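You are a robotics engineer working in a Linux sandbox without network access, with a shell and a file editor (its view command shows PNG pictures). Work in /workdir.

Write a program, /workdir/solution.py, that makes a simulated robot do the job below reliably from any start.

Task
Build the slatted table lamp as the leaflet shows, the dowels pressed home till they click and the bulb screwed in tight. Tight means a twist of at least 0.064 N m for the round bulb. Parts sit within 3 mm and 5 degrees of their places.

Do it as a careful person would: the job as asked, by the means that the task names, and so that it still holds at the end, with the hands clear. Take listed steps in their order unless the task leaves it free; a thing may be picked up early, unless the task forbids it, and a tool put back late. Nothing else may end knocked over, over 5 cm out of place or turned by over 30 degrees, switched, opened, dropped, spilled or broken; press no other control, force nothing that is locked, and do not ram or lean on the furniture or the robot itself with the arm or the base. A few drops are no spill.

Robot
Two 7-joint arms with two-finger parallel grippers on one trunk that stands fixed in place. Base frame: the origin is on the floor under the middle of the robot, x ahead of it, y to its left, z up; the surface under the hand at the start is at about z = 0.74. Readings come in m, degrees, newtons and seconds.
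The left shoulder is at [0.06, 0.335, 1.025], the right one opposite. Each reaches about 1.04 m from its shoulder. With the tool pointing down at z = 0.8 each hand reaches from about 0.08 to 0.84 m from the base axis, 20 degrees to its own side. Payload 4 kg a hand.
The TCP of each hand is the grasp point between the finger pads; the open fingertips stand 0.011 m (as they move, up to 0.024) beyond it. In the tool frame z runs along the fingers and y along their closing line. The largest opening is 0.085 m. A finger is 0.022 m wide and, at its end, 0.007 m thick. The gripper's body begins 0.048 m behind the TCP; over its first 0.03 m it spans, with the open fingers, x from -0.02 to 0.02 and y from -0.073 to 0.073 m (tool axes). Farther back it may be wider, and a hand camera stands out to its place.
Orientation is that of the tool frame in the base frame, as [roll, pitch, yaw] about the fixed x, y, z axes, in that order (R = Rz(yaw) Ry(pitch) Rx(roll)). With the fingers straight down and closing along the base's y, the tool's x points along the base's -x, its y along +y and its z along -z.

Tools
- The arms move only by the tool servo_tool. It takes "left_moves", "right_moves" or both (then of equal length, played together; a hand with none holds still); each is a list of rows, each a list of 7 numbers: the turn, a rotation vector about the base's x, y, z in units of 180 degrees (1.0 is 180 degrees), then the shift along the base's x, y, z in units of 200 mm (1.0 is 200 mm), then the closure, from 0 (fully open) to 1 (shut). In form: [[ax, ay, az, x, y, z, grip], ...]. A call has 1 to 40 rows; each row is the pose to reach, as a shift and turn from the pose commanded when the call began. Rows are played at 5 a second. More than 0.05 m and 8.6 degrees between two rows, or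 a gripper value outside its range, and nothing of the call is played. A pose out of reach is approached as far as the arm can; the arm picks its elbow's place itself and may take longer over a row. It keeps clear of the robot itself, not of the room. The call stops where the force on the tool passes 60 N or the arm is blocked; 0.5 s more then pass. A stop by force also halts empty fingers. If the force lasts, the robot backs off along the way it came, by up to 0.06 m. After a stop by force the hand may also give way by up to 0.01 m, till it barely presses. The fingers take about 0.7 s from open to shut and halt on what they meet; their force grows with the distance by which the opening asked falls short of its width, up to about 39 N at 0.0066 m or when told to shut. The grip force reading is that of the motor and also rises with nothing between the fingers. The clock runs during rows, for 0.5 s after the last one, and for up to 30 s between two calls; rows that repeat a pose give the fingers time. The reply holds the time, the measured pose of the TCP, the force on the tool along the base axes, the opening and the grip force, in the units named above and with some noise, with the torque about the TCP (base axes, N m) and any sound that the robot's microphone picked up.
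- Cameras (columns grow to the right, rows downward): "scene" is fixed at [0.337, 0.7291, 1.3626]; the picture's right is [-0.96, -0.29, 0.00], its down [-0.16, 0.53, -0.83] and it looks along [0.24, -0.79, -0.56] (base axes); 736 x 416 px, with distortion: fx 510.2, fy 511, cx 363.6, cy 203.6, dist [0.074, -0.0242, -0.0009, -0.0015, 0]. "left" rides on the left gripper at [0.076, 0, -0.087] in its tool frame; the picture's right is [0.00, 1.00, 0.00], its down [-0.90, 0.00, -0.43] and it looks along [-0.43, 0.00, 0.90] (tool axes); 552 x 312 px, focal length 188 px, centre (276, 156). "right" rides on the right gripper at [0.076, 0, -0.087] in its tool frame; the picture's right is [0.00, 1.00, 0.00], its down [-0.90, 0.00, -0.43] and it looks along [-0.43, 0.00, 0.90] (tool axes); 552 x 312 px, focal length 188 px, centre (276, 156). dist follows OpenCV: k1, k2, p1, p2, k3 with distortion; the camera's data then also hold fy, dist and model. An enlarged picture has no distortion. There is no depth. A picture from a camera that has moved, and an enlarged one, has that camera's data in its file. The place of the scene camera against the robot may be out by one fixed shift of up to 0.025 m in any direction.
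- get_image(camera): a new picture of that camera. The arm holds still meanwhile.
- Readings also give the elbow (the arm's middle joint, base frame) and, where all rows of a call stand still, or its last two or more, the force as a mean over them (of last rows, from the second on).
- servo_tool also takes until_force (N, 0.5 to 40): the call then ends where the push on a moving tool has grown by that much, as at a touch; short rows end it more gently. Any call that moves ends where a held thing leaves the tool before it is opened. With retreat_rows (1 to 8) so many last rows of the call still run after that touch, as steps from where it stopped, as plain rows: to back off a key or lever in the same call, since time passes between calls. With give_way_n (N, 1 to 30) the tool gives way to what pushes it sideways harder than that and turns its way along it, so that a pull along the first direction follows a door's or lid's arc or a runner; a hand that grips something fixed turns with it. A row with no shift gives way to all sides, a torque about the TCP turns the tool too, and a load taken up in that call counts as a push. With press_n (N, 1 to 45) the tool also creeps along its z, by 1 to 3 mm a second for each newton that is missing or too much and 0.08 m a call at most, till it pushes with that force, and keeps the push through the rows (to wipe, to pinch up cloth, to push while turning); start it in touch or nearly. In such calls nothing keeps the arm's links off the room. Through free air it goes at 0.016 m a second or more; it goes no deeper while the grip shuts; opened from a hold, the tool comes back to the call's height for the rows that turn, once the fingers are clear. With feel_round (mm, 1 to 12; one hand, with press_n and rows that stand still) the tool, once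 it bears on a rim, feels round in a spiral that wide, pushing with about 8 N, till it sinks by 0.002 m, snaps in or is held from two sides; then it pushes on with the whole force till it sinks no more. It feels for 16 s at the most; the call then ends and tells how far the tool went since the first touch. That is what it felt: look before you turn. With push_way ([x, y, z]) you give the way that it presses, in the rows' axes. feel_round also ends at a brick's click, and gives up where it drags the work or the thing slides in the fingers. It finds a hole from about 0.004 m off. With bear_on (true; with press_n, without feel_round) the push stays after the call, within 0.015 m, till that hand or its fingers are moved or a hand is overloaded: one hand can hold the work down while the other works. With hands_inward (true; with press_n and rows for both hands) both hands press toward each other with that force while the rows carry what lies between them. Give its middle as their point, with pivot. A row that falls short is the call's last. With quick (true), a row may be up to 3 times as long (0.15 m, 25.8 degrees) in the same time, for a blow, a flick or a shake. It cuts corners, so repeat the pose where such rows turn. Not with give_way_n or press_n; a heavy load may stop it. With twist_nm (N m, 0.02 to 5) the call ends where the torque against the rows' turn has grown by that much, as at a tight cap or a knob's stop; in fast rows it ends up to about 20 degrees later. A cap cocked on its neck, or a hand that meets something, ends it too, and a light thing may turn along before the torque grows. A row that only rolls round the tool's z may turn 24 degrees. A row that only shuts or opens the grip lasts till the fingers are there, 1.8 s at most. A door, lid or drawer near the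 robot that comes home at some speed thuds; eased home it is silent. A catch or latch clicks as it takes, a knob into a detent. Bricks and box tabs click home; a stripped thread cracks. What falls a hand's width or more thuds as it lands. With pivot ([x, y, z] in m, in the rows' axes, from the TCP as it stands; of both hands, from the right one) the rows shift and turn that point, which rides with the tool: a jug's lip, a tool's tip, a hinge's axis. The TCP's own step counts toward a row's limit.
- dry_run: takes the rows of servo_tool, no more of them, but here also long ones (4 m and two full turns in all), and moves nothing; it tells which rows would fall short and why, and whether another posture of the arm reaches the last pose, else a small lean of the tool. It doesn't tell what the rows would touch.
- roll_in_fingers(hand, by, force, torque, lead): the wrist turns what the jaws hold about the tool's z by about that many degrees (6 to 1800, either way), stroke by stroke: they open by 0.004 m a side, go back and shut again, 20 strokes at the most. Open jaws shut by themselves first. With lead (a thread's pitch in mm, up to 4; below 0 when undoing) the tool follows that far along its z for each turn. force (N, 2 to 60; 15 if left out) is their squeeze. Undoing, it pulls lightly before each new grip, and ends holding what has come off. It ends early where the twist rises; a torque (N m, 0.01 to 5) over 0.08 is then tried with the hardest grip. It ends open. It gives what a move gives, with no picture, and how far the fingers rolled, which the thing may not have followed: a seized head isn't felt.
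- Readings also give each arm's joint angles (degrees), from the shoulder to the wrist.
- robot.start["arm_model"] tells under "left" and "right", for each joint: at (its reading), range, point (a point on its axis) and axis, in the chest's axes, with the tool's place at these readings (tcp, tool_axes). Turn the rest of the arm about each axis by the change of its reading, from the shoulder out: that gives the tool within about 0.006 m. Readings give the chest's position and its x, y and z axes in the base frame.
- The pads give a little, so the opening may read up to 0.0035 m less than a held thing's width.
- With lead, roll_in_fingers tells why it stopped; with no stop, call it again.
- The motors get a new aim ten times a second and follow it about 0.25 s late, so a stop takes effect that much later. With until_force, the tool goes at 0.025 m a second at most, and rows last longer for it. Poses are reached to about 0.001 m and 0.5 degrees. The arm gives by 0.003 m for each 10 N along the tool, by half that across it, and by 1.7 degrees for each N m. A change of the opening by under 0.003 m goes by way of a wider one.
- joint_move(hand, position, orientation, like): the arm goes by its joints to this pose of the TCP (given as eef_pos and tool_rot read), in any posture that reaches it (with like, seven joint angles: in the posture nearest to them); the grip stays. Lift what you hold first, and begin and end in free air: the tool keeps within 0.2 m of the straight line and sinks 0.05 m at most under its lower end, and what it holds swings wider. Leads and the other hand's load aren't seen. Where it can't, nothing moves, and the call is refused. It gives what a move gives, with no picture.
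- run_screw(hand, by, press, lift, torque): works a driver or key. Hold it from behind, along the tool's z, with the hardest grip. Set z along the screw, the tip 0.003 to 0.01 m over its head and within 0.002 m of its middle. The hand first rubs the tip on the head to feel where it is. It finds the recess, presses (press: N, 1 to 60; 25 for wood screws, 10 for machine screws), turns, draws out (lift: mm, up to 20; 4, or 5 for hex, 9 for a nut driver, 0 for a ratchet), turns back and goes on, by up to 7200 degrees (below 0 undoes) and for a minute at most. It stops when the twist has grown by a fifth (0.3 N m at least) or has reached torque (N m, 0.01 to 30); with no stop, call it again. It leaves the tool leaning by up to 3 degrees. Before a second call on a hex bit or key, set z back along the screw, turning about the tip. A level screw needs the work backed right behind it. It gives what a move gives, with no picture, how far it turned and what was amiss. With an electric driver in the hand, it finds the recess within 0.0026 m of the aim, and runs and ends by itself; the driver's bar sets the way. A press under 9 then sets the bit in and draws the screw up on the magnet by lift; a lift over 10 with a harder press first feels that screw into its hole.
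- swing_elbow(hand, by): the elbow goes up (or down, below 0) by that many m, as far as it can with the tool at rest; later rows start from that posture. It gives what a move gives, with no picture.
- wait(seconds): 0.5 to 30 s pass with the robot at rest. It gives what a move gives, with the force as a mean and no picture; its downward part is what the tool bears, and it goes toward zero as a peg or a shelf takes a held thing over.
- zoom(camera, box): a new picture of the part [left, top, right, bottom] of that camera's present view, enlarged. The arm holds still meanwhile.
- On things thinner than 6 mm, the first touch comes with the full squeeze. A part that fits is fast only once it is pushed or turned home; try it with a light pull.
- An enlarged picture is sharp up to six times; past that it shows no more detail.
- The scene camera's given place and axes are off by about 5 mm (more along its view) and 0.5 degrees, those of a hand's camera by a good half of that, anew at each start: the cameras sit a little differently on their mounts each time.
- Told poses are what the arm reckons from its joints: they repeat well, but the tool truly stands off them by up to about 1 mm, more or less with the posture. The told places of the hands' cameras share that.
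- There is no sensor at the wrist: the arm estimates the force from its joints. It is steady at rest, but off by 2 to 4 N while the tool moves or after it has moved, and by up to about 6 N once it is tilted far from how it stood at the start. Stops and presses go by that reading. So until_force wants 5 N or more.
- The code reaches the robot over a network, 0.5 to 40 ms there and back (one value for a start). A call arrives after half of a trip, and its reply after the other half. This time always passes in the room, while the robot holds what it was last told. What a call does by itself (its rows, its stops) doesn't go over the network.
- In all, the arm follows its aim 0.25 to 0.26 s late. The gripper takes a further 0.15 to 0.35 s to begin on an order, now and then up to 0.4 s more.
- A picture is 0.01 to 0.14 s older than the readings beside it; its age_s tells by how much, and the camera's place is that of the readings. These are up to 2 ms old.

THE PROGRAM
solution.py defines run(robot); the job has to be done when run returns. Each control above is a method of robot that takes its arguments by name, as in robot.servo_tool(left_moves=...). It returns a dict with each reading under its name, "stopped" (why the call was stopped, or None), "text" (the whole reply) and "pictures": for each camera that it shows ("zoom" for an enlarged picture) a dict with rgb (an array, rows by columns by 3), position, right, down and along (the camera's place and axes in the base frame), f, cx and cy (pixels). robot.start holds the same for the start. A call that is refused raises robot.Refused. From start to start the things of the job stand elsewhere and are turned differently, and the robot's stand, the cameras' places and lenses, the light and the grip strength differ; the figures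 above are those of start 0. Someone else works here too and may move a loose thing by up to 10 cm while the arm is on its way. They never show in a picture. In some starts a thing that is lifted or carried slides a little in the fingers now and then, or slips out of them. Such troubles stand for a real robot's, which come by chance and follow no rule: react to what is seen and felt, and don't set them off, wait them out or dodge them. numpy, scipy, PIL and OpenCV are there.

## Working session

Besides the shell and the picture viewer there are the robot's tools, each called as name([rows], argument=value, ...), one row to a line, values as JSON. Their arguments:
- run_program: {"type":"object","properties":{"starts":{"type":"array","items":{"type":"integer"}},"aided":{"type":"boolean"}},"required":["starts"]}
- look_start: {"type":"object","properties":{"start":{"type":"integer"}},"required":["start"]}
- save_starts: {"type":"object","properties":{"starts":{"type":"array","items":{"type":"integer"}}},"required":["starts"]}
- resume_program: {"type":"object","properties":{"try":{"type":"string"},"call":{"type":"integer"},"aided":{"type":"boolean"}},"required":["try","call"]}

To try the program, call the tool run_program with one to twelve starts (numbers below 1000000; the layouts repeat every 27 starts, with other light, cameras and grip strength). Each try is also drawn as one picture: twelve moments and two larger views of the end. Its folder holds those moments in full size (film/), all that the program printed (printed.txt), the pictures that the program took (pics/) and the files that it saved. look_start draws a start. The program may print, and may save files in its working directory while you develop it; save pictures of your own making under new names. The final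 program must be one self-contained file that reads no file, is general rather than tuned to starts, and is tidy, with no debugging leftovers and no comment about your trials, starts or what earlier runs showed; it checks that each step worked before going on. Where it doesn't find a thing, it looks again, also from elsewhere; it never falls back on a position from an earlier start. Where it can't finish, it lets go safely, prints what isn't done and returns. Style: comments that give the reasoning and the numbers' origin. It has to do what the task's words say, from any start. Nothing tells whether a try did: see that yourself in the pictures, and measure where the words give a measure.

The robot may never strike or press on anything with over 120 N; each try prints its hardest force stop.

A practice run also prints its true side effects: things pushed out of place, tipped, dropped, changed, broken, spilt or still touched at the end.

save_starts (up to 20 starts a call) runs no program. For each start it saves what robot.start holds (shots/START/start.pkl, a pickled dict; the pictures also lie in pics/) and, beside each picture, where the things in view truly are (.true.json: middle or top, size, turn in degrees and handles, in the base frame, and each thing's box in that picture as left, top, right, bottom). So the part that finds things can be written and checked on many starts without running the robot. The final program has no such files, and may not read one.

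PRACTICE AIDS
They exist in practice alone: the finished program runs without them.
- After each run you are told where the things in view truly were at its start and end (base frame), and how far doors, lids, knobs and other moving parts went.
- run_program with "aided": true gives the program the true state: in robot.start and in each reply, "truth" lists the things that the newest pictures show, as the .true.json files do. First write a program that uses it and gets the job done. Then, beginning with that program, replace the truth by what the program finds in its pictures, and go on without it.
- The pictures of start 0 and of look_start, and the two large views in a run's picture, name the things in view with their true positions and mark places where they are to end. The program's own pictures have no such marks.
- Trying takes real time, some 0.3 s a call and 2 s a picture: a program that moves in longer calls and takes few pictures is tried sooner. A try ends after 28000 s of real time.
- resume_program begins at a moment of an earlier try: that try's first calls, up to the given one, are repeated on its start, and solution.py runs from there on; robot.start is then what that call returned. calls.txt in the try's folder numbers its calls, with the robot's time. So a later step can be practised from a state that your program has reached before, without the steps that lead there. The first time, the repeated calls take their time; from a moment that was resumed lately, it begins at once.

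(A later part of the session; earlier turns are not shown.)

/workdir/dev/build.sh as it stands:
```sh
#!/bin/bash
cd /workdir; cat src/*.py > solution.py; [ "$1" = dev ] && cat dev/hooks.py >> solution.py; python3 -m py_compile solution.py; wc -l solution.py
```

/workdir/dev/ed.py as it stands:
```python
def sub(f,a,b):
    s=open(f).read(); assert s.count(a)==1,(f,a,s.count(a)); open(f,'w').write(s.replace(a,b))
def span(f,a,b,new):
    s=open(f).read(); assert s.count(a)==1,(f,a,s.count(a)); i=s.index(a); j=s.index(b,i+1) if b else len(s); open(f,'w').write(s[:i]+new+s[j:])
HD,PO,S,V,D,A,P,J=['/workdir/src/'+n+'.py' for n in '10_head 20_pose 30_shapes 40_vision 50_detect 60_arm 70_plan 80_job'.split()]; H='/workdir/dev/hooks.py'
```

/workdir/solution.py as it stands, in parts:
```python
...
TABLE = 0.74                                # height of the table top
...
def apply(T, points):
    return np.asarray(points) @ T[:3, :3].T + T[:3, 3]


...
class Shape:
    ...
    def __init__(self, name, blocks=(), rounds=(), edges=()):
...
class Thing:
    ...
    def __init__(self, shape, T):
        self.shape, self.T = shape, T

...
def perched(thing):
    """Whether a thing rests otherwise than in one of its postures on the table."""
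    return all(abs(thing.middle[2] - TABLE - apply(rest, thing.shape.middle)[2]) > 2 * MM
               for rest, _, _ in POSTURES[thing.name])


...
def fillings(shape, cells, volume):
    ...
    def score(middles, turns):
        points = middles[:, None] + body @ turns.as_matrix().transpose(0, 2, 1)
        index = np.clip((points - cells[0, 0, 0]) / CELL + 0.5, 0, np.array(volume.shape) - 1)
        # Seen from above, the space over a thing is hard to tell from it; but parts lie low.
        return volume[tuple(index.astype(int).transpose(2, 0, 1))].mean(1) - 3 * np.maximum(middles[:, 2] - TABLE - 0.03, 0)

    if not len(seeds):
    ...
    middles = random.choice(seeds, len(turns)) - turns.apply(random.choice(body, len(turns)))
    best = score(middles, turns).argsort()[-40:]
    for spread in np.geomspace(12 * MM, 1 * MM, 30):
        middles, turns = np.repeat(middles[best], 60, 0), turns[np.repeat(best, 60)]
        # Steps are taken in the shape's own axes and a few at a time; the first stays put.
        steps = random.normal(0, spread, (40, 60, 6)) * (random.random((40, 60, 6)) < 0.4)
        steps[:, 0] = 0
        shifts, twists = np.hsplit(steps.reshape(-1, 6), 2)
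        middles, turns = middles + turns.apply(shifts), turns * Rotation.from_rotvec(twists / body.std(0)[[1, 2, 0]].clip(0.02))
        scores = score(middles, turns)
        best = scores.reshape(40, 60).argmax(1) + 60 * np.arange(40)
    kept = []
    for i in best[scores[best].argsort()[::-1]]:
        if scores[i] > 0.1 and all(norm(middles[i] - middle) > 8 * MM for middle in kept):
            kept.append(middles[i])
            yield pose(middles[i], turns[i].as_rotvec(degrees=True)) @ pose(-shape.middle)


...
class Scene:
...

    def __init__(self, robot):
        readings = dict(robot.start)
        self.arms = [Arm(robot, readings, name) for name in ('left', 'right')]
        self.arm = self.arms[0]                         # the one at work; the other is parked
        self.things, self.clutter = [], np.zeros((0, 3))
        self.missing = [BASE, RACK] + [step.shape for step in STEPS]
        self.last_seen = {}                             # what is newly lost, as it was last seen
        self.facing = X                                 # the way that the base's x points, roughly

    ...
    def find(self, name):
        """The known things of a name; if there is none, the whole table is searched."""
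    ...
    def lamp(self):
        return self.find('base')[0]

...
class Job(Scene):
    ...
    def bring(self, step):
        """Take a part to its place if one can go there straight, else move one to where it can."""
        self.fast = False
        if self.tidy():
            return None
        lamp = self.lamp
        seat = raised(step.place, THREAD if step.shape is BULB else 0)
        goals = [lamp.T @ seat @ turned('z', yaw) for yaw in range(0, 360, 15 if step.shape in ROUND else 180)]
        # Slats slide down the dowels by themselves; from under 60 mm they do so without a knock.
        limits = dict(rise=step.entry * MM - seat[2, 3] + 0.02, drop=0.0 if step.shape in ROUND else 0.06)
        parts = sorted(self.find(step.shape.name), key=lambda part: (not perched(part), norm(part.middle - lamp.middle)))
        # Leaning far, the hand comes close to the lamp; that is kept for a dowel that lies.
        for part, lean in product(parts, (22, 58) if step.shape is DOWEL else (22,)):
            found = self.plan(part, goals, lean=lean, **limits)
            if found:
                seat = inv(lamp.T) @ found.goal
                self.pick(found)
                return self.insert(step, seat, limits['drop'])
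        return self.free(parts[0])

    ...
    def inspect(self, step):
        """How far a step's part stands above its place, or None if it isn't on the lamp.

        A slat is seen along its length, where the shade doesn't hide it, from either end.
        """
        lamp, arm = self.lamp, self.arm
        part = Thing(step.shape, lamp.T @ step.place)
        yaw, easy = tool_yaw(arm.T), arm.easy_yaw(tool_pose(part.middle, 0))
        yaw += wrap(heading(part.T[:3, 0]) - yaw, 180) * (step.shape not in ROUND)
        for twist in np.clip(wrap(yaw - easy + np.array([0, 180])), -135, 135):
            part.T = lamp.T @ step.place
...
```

```bash
cd /workdir && for s in 216 223; do n=$(grep "hand met" runs/020_start$s/log.txt | head -1 | awk '{print $1}'); awk -v a=$((n-7)) -v b=$((n+5)) '$1+0>=a && $1+0<=b' runs/020_start$s/log.txt | sed -e 's/  */ /g' | cut -c1-200; echo; done; grep -c "> push_home" runs/020_*/log.txt | tr '\n' ' '; grep -h "> push_home" runs/020_*/log.txt | awk '{print $5,$6}' | sort | uniq -c | sort -rn | head -8
```

```text
 434 942.1 . l21 [ 399.8 519.8 1029.7] [180. 0. -0.] F [-1.5 -0.8 0.6] w0.0 j1 -4 j2 13 j7 38 
 435 947.0 . r22 [ 349.2 -255. 924.2] [-180. 0. 94.] F [-0.6 0.2 -0.9] w30.8 j1 -28 j2 14 j7 64 
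 437 948.6 . r3 [ 349.2 -255. 924.2] [-180. 0. 94.] F [-0.6 0.9 -0.6] w37.6 j1 -28 j2 14 j7 64 
 438 948.6 FIT measure short slat share 1.00 n 98 moved [-0.3 -0.3 0. ] [ 0. 0. -0.1] err [0.9 0.7 0. ] yaw 0.4 tilt 0.0/0
 438 948.6 FIT measure short slat share 0.74 n 89 moved [-0.5 -0.4 0. ] [ 0. -0. 1.1] err [0.7 0.6 1. ] yaw 1.5 tilt 90.0/0
 439 954.1 . r24u6 [ 348.4 -255.7 818.3] [-180. 0. 94.] F [-0.1 -1. -0.5] w37.6 j1 -13 j2 28 j7 46 
 440 954.1 FIT measure short slat share 1.00 n 99 moved [-0.3 0.1 0. ] [0. 0. 0.] err [0.7 0.8 0. ] yaw 0.4 tilt 0.0/0
 440 954.1 FIT measure short slat share 0.65 n 82 moved [-1. 0.1 0. ] [ 0. -0. -0.1] err [-0.1 0.8 1. ] yaw 0.3 tilt 90.0/0
 441 956.7 . r13u6 [ 348.6 -255. 784.5] [-180. 0. 94.] F [-1. 0.9 0.3] w38.0 j1 -7 j2 32 j7 40 STOP row 9 
 441 956.7 !! Trouble the hand met something on its way to the short slat
 441 956.7 > recover
 442 958.0 . r4 [ 348.7 -255. 804.8] [180. 0. 94.] F [-1.6 0.8 0.2] w37.6 j1 -10 j2 30 j7 43 
 443 960.1 . r8 [ 348.9 -254.5 922.6] [180. 0. 94.] F [-1.4 0.6 -1.2] w37.6 j1 -28 j2 14 j7 64 
 443 960.1 > bring short slat
 443 960.1 > seek_strays
 443 960.1 > pick right short slat at [ 348.7 -255.2 751. ] grip [ 0. 0. 28.2] lean 0/0 yaw 94/90 spare 14
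 444 960.1 > lose short slat[ 349. -255. 751.]
 444 960.1 DISC 1 wanted 1 pics 0.6s: short slat[ 310 -219 751]
 444 960.1 !! Trouble something has been moved
 444 960.1 > recover
 445 962.2 . r4 [ 348.6 -254.9 942.6] [180. 0. 94.] F [-1.6 1.3 -0.1] w37.6 j1 -30 j2 12 j7 67 
 445 962.2 > seek_strays
 445 962.2 > bring short slat
 445 962.2 > seek_strays
 445 962.2 > pick left short slat at [ 310.1 -219.2 751. ] grip [ 0. 0. 28.2] lean 0/0 yaw -83/-90 spare 14
 446 967.2 . r22 [ 400.2 -519.7 1030.2] [180. 0. 0.] F [-0.3 1.8 -0.3] w37.6 j1 -49 j2 14 j7 23 

 217 523.0 FIT inspect base share 0.99 n 130 moved [ 0.2 -0.3 0. ] [ 0. 0. -0.] err [ 1.4 1. -0. ] yaw 0.2 tilt 0.0/0
 217 523.0 FIT inspect tube shade share 0.86 n 105 moved [0.5 0.2 0. ] [0.1 0.1 0.1] err [0.9 1.2 0. ] tilt 0.1/0
 217 523.0 FIT inspect tube shade share 0.88 n 124 moved [ 0.8 0.5 -12.8] [-0. 0.2 0. ] err [1.2 1.5 1.2] tilt 0.2/0
 217 523.0 FIT inspect tube shade share 0.42 n 124 moved [ 0.7 0.6 -10. ] [ 0. -0.2 -0. ] err [ 1.1 1.6 22. ] tilt 0.2/0
 217 523.0 FIT inspect tube shade share 0.29 n 124 moved [ 1.1 0.7 13.6] [ 0.3 0.3 -0.1] err [ 1.5 1.7 63.6] tilt 0.5/0
 217 523.0 FIT inspect tube shade share 0.28 n 114 moved [ 0. -0. 8.5] [-0.4 -0.4 -0.1] err [ 0.4 1. 76.5] tilt 0.6/0
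 217 523.0 FIT inspect tube shade share 0.35 n 94 moved [-0.2 -0.2 -6.3] [ 0. -0.8 0. ] err [ 0.2 0.8 79.7] tilt 0.8/0
 217 523.0 < inspect 0.0000 cpu 0.2
 217 523.0 ===== STEP 6 long slat
 217 523.0 > bring long slat
 217 523.0 > seek_strays
 217 523.0 > pick right long slat at [455.5 82.2 751. ] grip [54. 0. 28.2] lean 0/0 yaw 132/0 spare 14
 218 528.1 . r21 [418.6 121.6 917.6] [-180. -0. 132.] F [ 0.6 -0.3 1.7] w62.7 j1 26 j2 55 j7 52 
 220 529.9 . r3 [419.1 122. 918.1] [-180. -0. 132.] F [0.4 0.2 1.5] w38.1 j1 26 j2 55 j7 52 
 221 529.9 FIT measure long slat share 1.00 n 151 moved [-0.2 -0.2 0. ] [ 0. 0. -0.] err [ 0.3 1.1 -0. ] yaw 0.3 tilt 0.0/0
 221 529.9 FIT measure long slat share 0.75 n 151 moved [0.6 0.5 0. ] [ 0. 0. -0.] err [1. 1.8 1. ] yaw 0.4 tilt 90.0/0
 222 534.9 . r22u6 [419.1 122.1 817.7] [-180. -0. 132.] F [-0.9 -0.3 2.9] w38.1 j1 26 j2 62 j7 48 
 223 534.9 FIT measure long slat share 1.00 n 120 moved [-0. -0.3 0. ] [ 0. 0. -0.] err [ 0.3 0.8 -0. ] yaw 0.3 tilt 0.0/0
 223 534.9 FIT measure long slat share 0.74 n 144 moved [0.8 0.7 0. ] [-0. 0. 0.] err [1.1 1.7 1. ] yaw 0.4 tilt 90.0/0
 224 537.2 . r12u6 [418.5 121.7 784.9] [-180. -0. 132.] F [1.4 0.5 3. ] w38.1 j1 26 j2 64 j7 47 STOP row 8 
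 224 537.2 !! Trouble the hand met something on its way to the long slat
 224 537.2 > recover
 225 538.5 . r4 [418.4 122.3 804.6] [-180. -0. 132.] F [1.3 1.4 0.3] w38.1 j1 26 j2 63 j7 48 
 226 540.6 . r8 [418.7 122. 923.8] [-180. -0. 132.] F [-1.1 -0.7 0.5] w38.1 j1 26 j2 55 j7 53 
 226 540.6 > bring long slat
 226 540.6 > seek_strays
 226 540.6 > pick right long slat at [455.3 81.8 751. ] grip [54. 0. 28.2] lean 0/0 yaw 132/0 spare 14
 227 540.6 > lose long slat[455. 82. 751.]
 227 540.6 DISC 1 wanted 1 pics 0.4s: long slat[377 115 751]
 227 540.6 !! Trouble something has been moved
 227 540.6 > recover
 228 542.5 . r4 [418.5 121.7 943.4] [-180. -0. 132.] F [0.4 1.4 1.2] w38.1 j1 27 j2 53 j7 54 
 228 542.5 > seek_strays
 228 542.5 > bring long slat
 228 542.5 > seek_strays
 228 542.5 > pick right long slat at [377.2 115.4 751. ] grip [54. 0. 28.2] lean 0/0 yaw 126/0 spare 14
 229 544.6 . r7 [345. 158.8 924.1] [-180. 0. 127.] F [ 0.7 -0.5 1.8] w38.1 j1 34 j2 53 j7 39 

runs/020_start194/log.txt:4 runs/020_start201/log.txt:2 runs/020_start202/log.txt:3 runs/020_start216/log.txt:4 runs/020_start217/log.txt:3 runs/020_start218/log.txt:2 runs/020_start219/log.txt:3 runs/020_start220/log.txt:3 runs/020_start221/log.txt:5 runs/020_start222/log.txt:8 runs/020_start223/log.txt:4 runs/020_start224/log.txt:2      18 long slat
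     12 bulb 0.0000
      9 frame 0.0000
      3 frame -0.0000
      1 short slat
```

View /workdir/runs/020_start216/film.png

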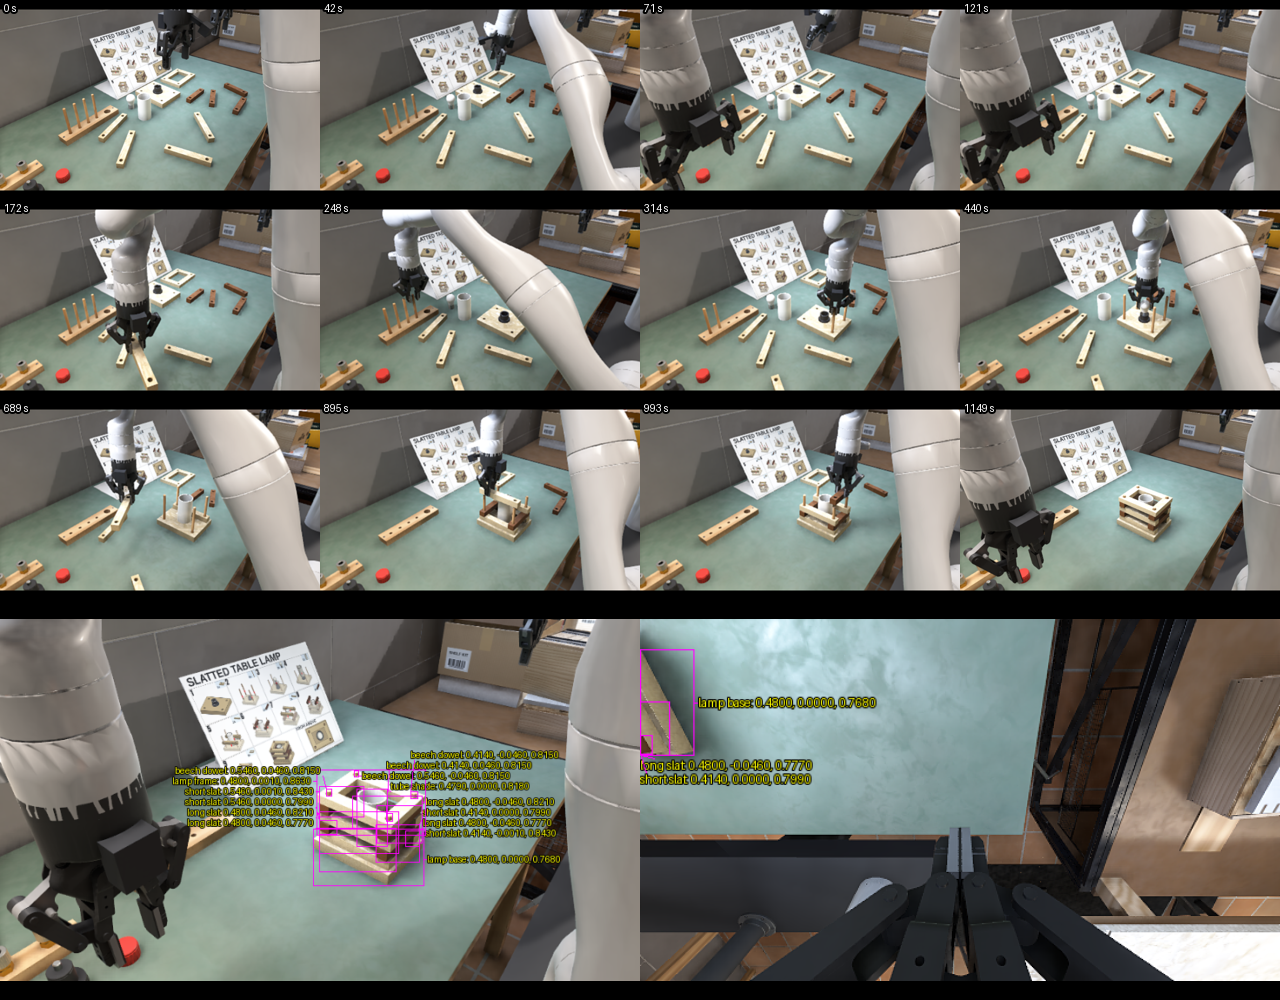

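```bash
cd /workdir && cat src/20_pose.py src/70_plan.py && bash dev/build.sh && python3 - <<'E'
import ast,re
s=open('/workdir/solution.py').read(); t=ast.parse(s)
names=[n.name for n in ast.walk(t) if isinstance(n,(ast.FunctionDef,ast.ClassDef))]
names+=[x.id for n in t.body if isinstance(n,ast.Assign) for tg in n.targets for x in ast.walk(tg) if isinstance(x,ast.Name)]
names+=[a.asname or a.name for n in t.body if isinstance(n,(ast.Import,ast.ImportFrom)) for a in n.names]
print('unused',[n for n in names if len(re.findall(r'\b'+re.escape(n)+r'\b',s))<2])
for f in ast.walk(t):
    if isinstance(f,ast.FunctionDef):
        st={x.id for x in ast.walk(f) if isinstance(x,ast.Name) and isinstance(x.ctx,ast.Store)}|{a.arg for a in f.args.args}
        ld={x.id for x in ast.walk(f) if isinstance(x,ast.Name) and isinstance(x.ctx,ast.Load)}
        u=st-ld-{'_','self'}
        if u: print(f.name,u)
print([(i+1,len(l)) for i,l in enumerate(s.splitlines()) if len(l)>118])
print([l for l in s.splitlines() if re.search(r'open\(|truth|pickle|start \d|trial|earlier run|debug|sleep',l)])
E
```

```text
# ---------------------------------------------------------------- poses (4 x 4 matrices)

def pose(xyz=(0, 0, 0), turn=(0, 0, 0)):
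    """A pose from a position and a rotation vector in degrees."""
    T = np.eye(4)
    T[:3, :3] = Rotation.from_rotvec(np.array(turn, float), degrees=True).as_matrix()
    T[:3, 3] = xyz
    return T


def flat(x, y, z, yaw=0.0):
    return pose((x, y, z), (0, 0, yaw))


def turned(axis, angle):
    return pose(turn=np.eye(3)['xyz'.index(axis)] * angle)


def raised(T, dz):
    return pose((0, 0, dz)) @ T


def apply(T, points):
    return np.asarray(points) @ T[:3, :3].T + T[:3, 3]


def rotvec(R):
    return Rotation.from_matrix(R[:3, :3]).as_rotvec(degrees=True)


def heading(v):
    return np.degrees(np.arctan2(v[..., 1], v[..., 0]))


def wrap(angle, period=360):
    return (angle + period / 2) % period - period / 2


def unit(v):
    return v / np.maximum(norm(v, axis=-1, keepdims=True), 1e-12)


def swing(a, b):
    """The rotation vector of the shortest turn from direction a to direction b."""
    axis = np.cross(a, b)
    return unit(axis) * np.degrees(np.arctan2(norm(axis), np.dot(a, b)))


def tool_pose(xyz, yaw, lean=(0, 0, 0)):
    """Fingers down and the camera's side towards yaw, then leaned by a rotation vector."""
    return pose(xyz, lean) @ turned('z', yaw) @ turned('x', 180)


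def tool_yaw(T):
    """The yaw that tool_pose was given; also for an array of poses."""
    return np.degrees(np.arctan2(T[..., 1, 0] + T[..., 0, 1], T[..., 0, 0] - T[..., 1, 1]))


def tool_lean(T):
    return swing(-UP, T[:3, 2])


def backed(T, distance):
    """A tool pose drawn back along the fingers."""
    return T @ pose((0, 0, -distance))


# ---------------------------------------------------------------- choosing a grasp

PAD = 12 * MM       # how far behind the fingertips the gripped point lies


def slat_grips(offsets):
    return [((side * x, 0, 11), axis, width, cost) for x, cost in offsets for side in {1, -1 if x else 1}
            for axis, width in ((Y, 24), (UP, 22))]


# Per part: the point gripped (mm), the axis gripped along (None: any across a round part), the
# width (mm) and a cost. A long slat is best held off its middle, or the knuckles meet the shade.
GRIPS = {
    'base': [((0, 0, 48), None, 34, 0)],
    'dowel': [((0, 0, z), None, 10, cost) for z, cost in ((19, 0), (111, 0), (42, 2), (88, 2), (65, 3))],
    'bulb': [((0, 0, 48), None, 40, 0)],
    'tube shade': [((0, 0, z), None, 56, 0) for z in (16, 88)],
    'long slat': slat_grips([(42, 0), (54, 0.4), (30, 0.6), (0, 0.8), (68, 1.5)]),
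    'short slat': slat_grips([(0, 0), (15, 0.3), (30, 0.6), (48, 1.5)]),
    'frame': [((68 * side, y, 9), X, 28, abs(y) / 40) for side in (-1, 1) for y in (0, -18, 18)]
             + [((x, 48 * side, 9), Y, 28, 1) for side in (-1, 1) for x in (0, -36, 36)],
}

# hand: the tool's pose in the part's frame; held: the part's pose in the hand once gripped.
Grasp = namedtuple('Grasp', 'hand held width cost')
Plan = namedtuple('Plan', 'arm thing grasp spare goal')


def grasps(thing, rolled):
    """All ways to take a thing as it rests now.

    Where rolled is allowed, flat pads may be askew to flat faces to gain reach. The part may
    or may not then turn square with them, which will do for moving it but not for fitting it.
    """
    top = thing.corners[:, 2].max()
    # A slat on its end is taken by the very fingertips, or they would meet the table before it lies.
    depth = 0 if thing.shape in (LONG, SHORT) and abs(thing.T[2, 0]) > 0.9 else PAD
    for point, axis, width, cost in GRIPS[thing.name]:
        point, width = apply(thing.T, MM * np.array(point)), MM * width
        closing = np.cross(thing.T[:3, 2], UP) if axis is None else thing.T[:3, :3] @ axis
        # What a perched part rests on may lie right under the fingers. They keep 3.5 mm above
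        # that, but must all but touch it to get under the middle of a lying dowel.
        floor = max(TABLE, point[2] - width / 2) if perched(thing) else TABLE
        floor += (0.5 if thing.shape is DOWEL else 3.5) * MM
        if (point[2] < top - 0.03 and (upright(thing) or not depth)) or abs(closing[2]) > 0.72:
            continue
        if norm(closing) < 0.05:
            sides = [tool_pose(point, yaw) for yaw in range(0, 360, 15)]
        else:
            sides = [pose(point, swing(closing * (1, 1, 0), closing)) @ tool_pose((0, 0, 0), heading(closing) + turn)
                     for turn in (-90, 90)]
        fingers = np.vstack([gripper(round(width / MM) + more).corners for more in (0, 14)])
        for side, pitch, roll in product(sides, (0, -10, 10, -20, 20, -35, 35, -45, 45, -55, 55),
                                         (0, -8, 8, -16, 16) if rolled and axis is not None else (0,)):
            square = side @ turned('y', pitch)
            T = backed(square @ turned('x', roll), fingertip(width) - depth)
            rise = max(0, floor - apply(T, fingers)[:, 2].min())
            if rise < PAD:
                held = pose(apply(inv(raised(T, rise)), point) * (1, 0, 1)) @ inv(square) @ thing.T
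                # The camera sees no farther out than 14 degrees, and should see the part's end.
                corners = apply(held, thing.shape.corners) - (0.076, 0, -0.087)
                blind = thing.name != 'base' and (corners[:, 0] > 0.2 * corners[:, 2]).any()
                yield Grasp(inv(thing.T) @ raised(T, rise), held, width, cost + abs(roll) / 4 + blind)


def flips(shape):
    """Bulb and base have a right way up; the other parts are the same turned over."""
    over = pose(2 * shape.middle) @ turned('x', 180)
    return [np.eye(4)] if shape.name in ('base', 'bulb') else [np.eye(4), over]


def least_drop(T, width, obstacles, most):
    """How far above T the hand must stay to open clear of the obstacles; None if over most."""
    def free(drop):
        hand = hand_at(raised(T, drop), width + 7 * MM)
        return hand.corners[:, 2].min() > TABLE and gap(hand, obstacles) > 1 * MM

    if free(0):
        return 0.0
    if most == 0 or not free(most):
        return None
    low, high = 0.0, most
    while high - low > 1.5 * MM:
        middle = (low + high) / 2
        low, high = (low, middle) if free(middle) else (middle, high)
    return high


def plan(arms, thing, goals, others, clutter, spare, rise=0.03, drop=0.0, lean=58, rolled=False):
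    """The easiest way to carry a thing to one of the goal poses, or None.

    The fingers come down spare wider than the thing. At the goal the hand must be able to
    rise by rise, may let go drop too high, and leans by less than lean.
    """
    options = list(grasps(thing, rolled))
    if not options:
        return None
    goals = np.array([goal @ flip for goal in goals for flip in flips(thing.shape)])
    picks = thing.T @ np.array([grasp.hand for grasp in options])
    places = goals @ inv(np.array([grasp.held for grasp in options]))[:, None]
    costs = np.array([(arm.strain(picks, 0.03, 58) + [grasp.cost for grasp in options])[:, None]
                      + arm.strain(places, rise, lean) for arm in arms])

    @lru_cache(None)
    def can_pick(i):
        hand = hand_at(picks[i], options[i].width + spare)
        return min(gap(hand, [thing, *others]), hand.distance(clutter)) > spare / 2 - 4 * MM

    tries = 0
    for a, i, j in zip(*np.unravel_index(costs.argsort(axis=None), costs.shape)):
        if costs[a, i, j] == np.inf or tries > 150:
            break
        if can_pick(i):
            tries += 1
            if least_drop(places[i, j], options[i].width, others, drop) is not None:
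                return Plan(arms[a], thing, options[i], spare, goals[j])
    return None


1850 solution.py
unused ['run']
[(713, 124), (726, 128), (1645, 121)]
['    """Poses in which a shape fills the volume best: random ones, improved by trial and error."""', '        A part that seems to lie within 8 mm of another may in truth lean on it.', "            # The fingers, up to 13 mm from their middle, start 6 mm from the part's rear end."]
```

```bash
cd /workdir && cat > /tmp/e3.py <<'E'
exec(open('/workdir/dev/ed.py').read())
sub(D,"random ones, improved by trial and error.","random ones, improved in random steps.")
sub(J,"may in truth lean on it.","may well lean on it.")
sub(D,"""        return volume[tuple(index.astype(int).transpose(2, 0, 1))].mean(1) - 3 * np.maximum(middles[:, 2] - TABLE - 0.03, 0)
""","""        filled = volume[tuple(index.astype(int).transpose(2, 0, 1))].mean(1)
        return filled - 3 * np.maximum(middles[:, 2] - TABLE - 0.03, 0)
""")
sub(D,"""        middles, turns = middles + turns.apply(shifts), turns * Rotation.from_rotvec(twists / body.std(0)[[1, 2, 0]].clip(0.02))
""","""        middles = middles + turns.apply(shifts)
        turns = turns * Rotation.from_rotvec(twists / body.std(0)[[1, 2, 0]].clip(0.02))
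""")
sub(J,"""        parts = sorted(self.find(step.shape.name), key=lambda part: (not perched(part), norm(part.middle - lamp.middle)))
""","""        parts = sorted(self.find(step.shape.name),
                       key=lambda part: (not perched(part), norm(part.middle - lamp.middle)))
""")
sub(J,'''        """How far a step's part stands above its place, or None if it isn't on the lamp.
''','''        """How far a step's part is seen above its place, or None if it isn't on the lamp.
''')
sub(J,"""    def __init__(self, robot):
        super().__init__(robot)
        self.done = 0 ""","""    def __init__(self, robot):
        super().__init__(robot)
        self.done = 0 """)
E
python3 /tmp/e3.py && bash dev/build.sh && grep -c "DEV HOOKS" solution.py; md5sum solution.py; cp solution.py dev/final_v1.py; sed -n '/    def inspect/,$p' solution.py | sed -n 1,75p
```

```text
1853 solution.py
0
a3ac372d084aa9f9df64b73734d54ce3  solution.py
    def inspect(self, step):
        """How far a step's part is seen above its place, or None if it isn't on the lamp.

        A slat is seen along its length, where the shade doesn't hide it, from either end.
        """
        lamp, arm = self.lamp, self.arm
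        part = Thing(step.shape, lamp.T @ step.place)
        yaw, easy = tool_yaw(arm.T), arm.easy_yaw(tool_pose(part.middle, 0))
        yaw += wrap(heading(part.T[:3, 0]) - yaw, 180) * (step.shape not in ROUND)
        for twist in np.clip(wrap(yaw - easy + np.array([0, 180])), -135, 135):
            part.T = lamp.T @ step.place
            arm.travel(tool_pose((*part.middle[:2], SAFE + 0.04), easy + twist))
            picture = arm.photo(np.vstack([lamp.corners, part.corners]))
            whole = Thing(lamp.shape.plus(step.shape, step.place), lamp.T)
            found = fit(whole, [picture], self.others(lamp), sliding(whole, 6))
            if found.share > SURE:
                lamp.T = found.T
            # The parts have about 1 mm of play. A dowel's height is told by its click instead;
            # the others may have stuck, askew by up to 5 degrees, anywhere on their way down.
            rises = range(14, step.entry + 12 - round(step.place[2, 3] / MM), 18) if step.shape is not DOWEL else ()
            fits = []
            for rise in (0, *rises):
                part.T = raised(lamp.T @ step.place, rise * MM)
                found = fit(part, [picture], self.others(), freedoms(
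                    part.T, part.shape.radius, x=1.5, y=1.5, z=10 if rise else 0.1, X=1.5, Z=1.5,
                    Y=7 if rise and step.shape not in ROUND else 1.5))
                if not rise or (found.T - lamp.T @ step.place)[2, 3] > 4 * MM:
                    fits.append(found)
            # From above, 10 mm of height hardly show on a slat: in doubt it counts as stuck.
            found = first_best([fits[0], max(fits[1:] or fits, key=lambda other: other.share)],
                               0.15 if step.shape in ROUND else -0.05)
            if found.share > SURE and found.count > 15:
                # Unless it is in by 3 mm, it merely lies on top.
                entered = found.T[2, 3] < TABLE + (step.entry - 3) * MM
                return (found.T - lamp.T @ step.place)[2, 3] if entered else None
        if not self.measure_lamp(picture):
            raise Trouble('the lamp has been moved')
        # Glare may hide a part. If it was felt to go in, the fingers are to check instead.
        felt, self.fast = self.fast, False
        return 0.0 if felt else None

    def screw_in(self, step):
        """Turn the bulb till the twist reaches 0.1 N m, well over the 0.064 N m asked for.

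        The white globe hardly shows on the pale base, so it is the fingers that look for it.
        Gives the height that it should then have over its place, or None if it isn't there.
        """
        arm = self.arm
        bulb = Thing(BULB, raised(self.lamp.T @ step.place, THREAD))
        grip = apply(bulb.T, 0.057 * UP)        # 5 mm over the middle of the 40 mm globe
        hand = tool_pose(grip, arm.easy_yaw(tool_pose(grip, 0)))
        arm.travel(backed(hand, 0.06))
        arm.fingers(0.04 + SPARES[0])
        if not self.measure_lamp(arm.photo(self.lamp.corners), bulb):
            raise Trouble('the lamp has been moved')
        hand[:2, 3] = self.lamp.T[:2, 3]
        if not arm.feel(hand):
            raise Trouble('the hand met something on its way to the bulb')
        arm.settle(hand)
        arm.fingers(0)
        there = arm.opening > 0.03
        # A call may end just before the twist is tried; the second one then finishes.
        tight = there and any('rose to the torque' in arm.call(
            'roll_in_fingers', hand=arm.name, by=by, force=15, torque=0.1, lead=3.6)['text'] for by in (1200, 360))
        arm.fingers(0.04 + SPARES[0])
        arm.glide(backed(arm.T, 0.05))
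        if there and not tight:
            raise Trouble('the bulb is not tight yet')
        return 0.0 if there else None

    def push_home(self, step, proud):
        """Press on a part with the shut fingertips, at both its ends as it may be stuck askew.

        Tells whether it is then felt within 2.5 mm of its proper height.
        """
```

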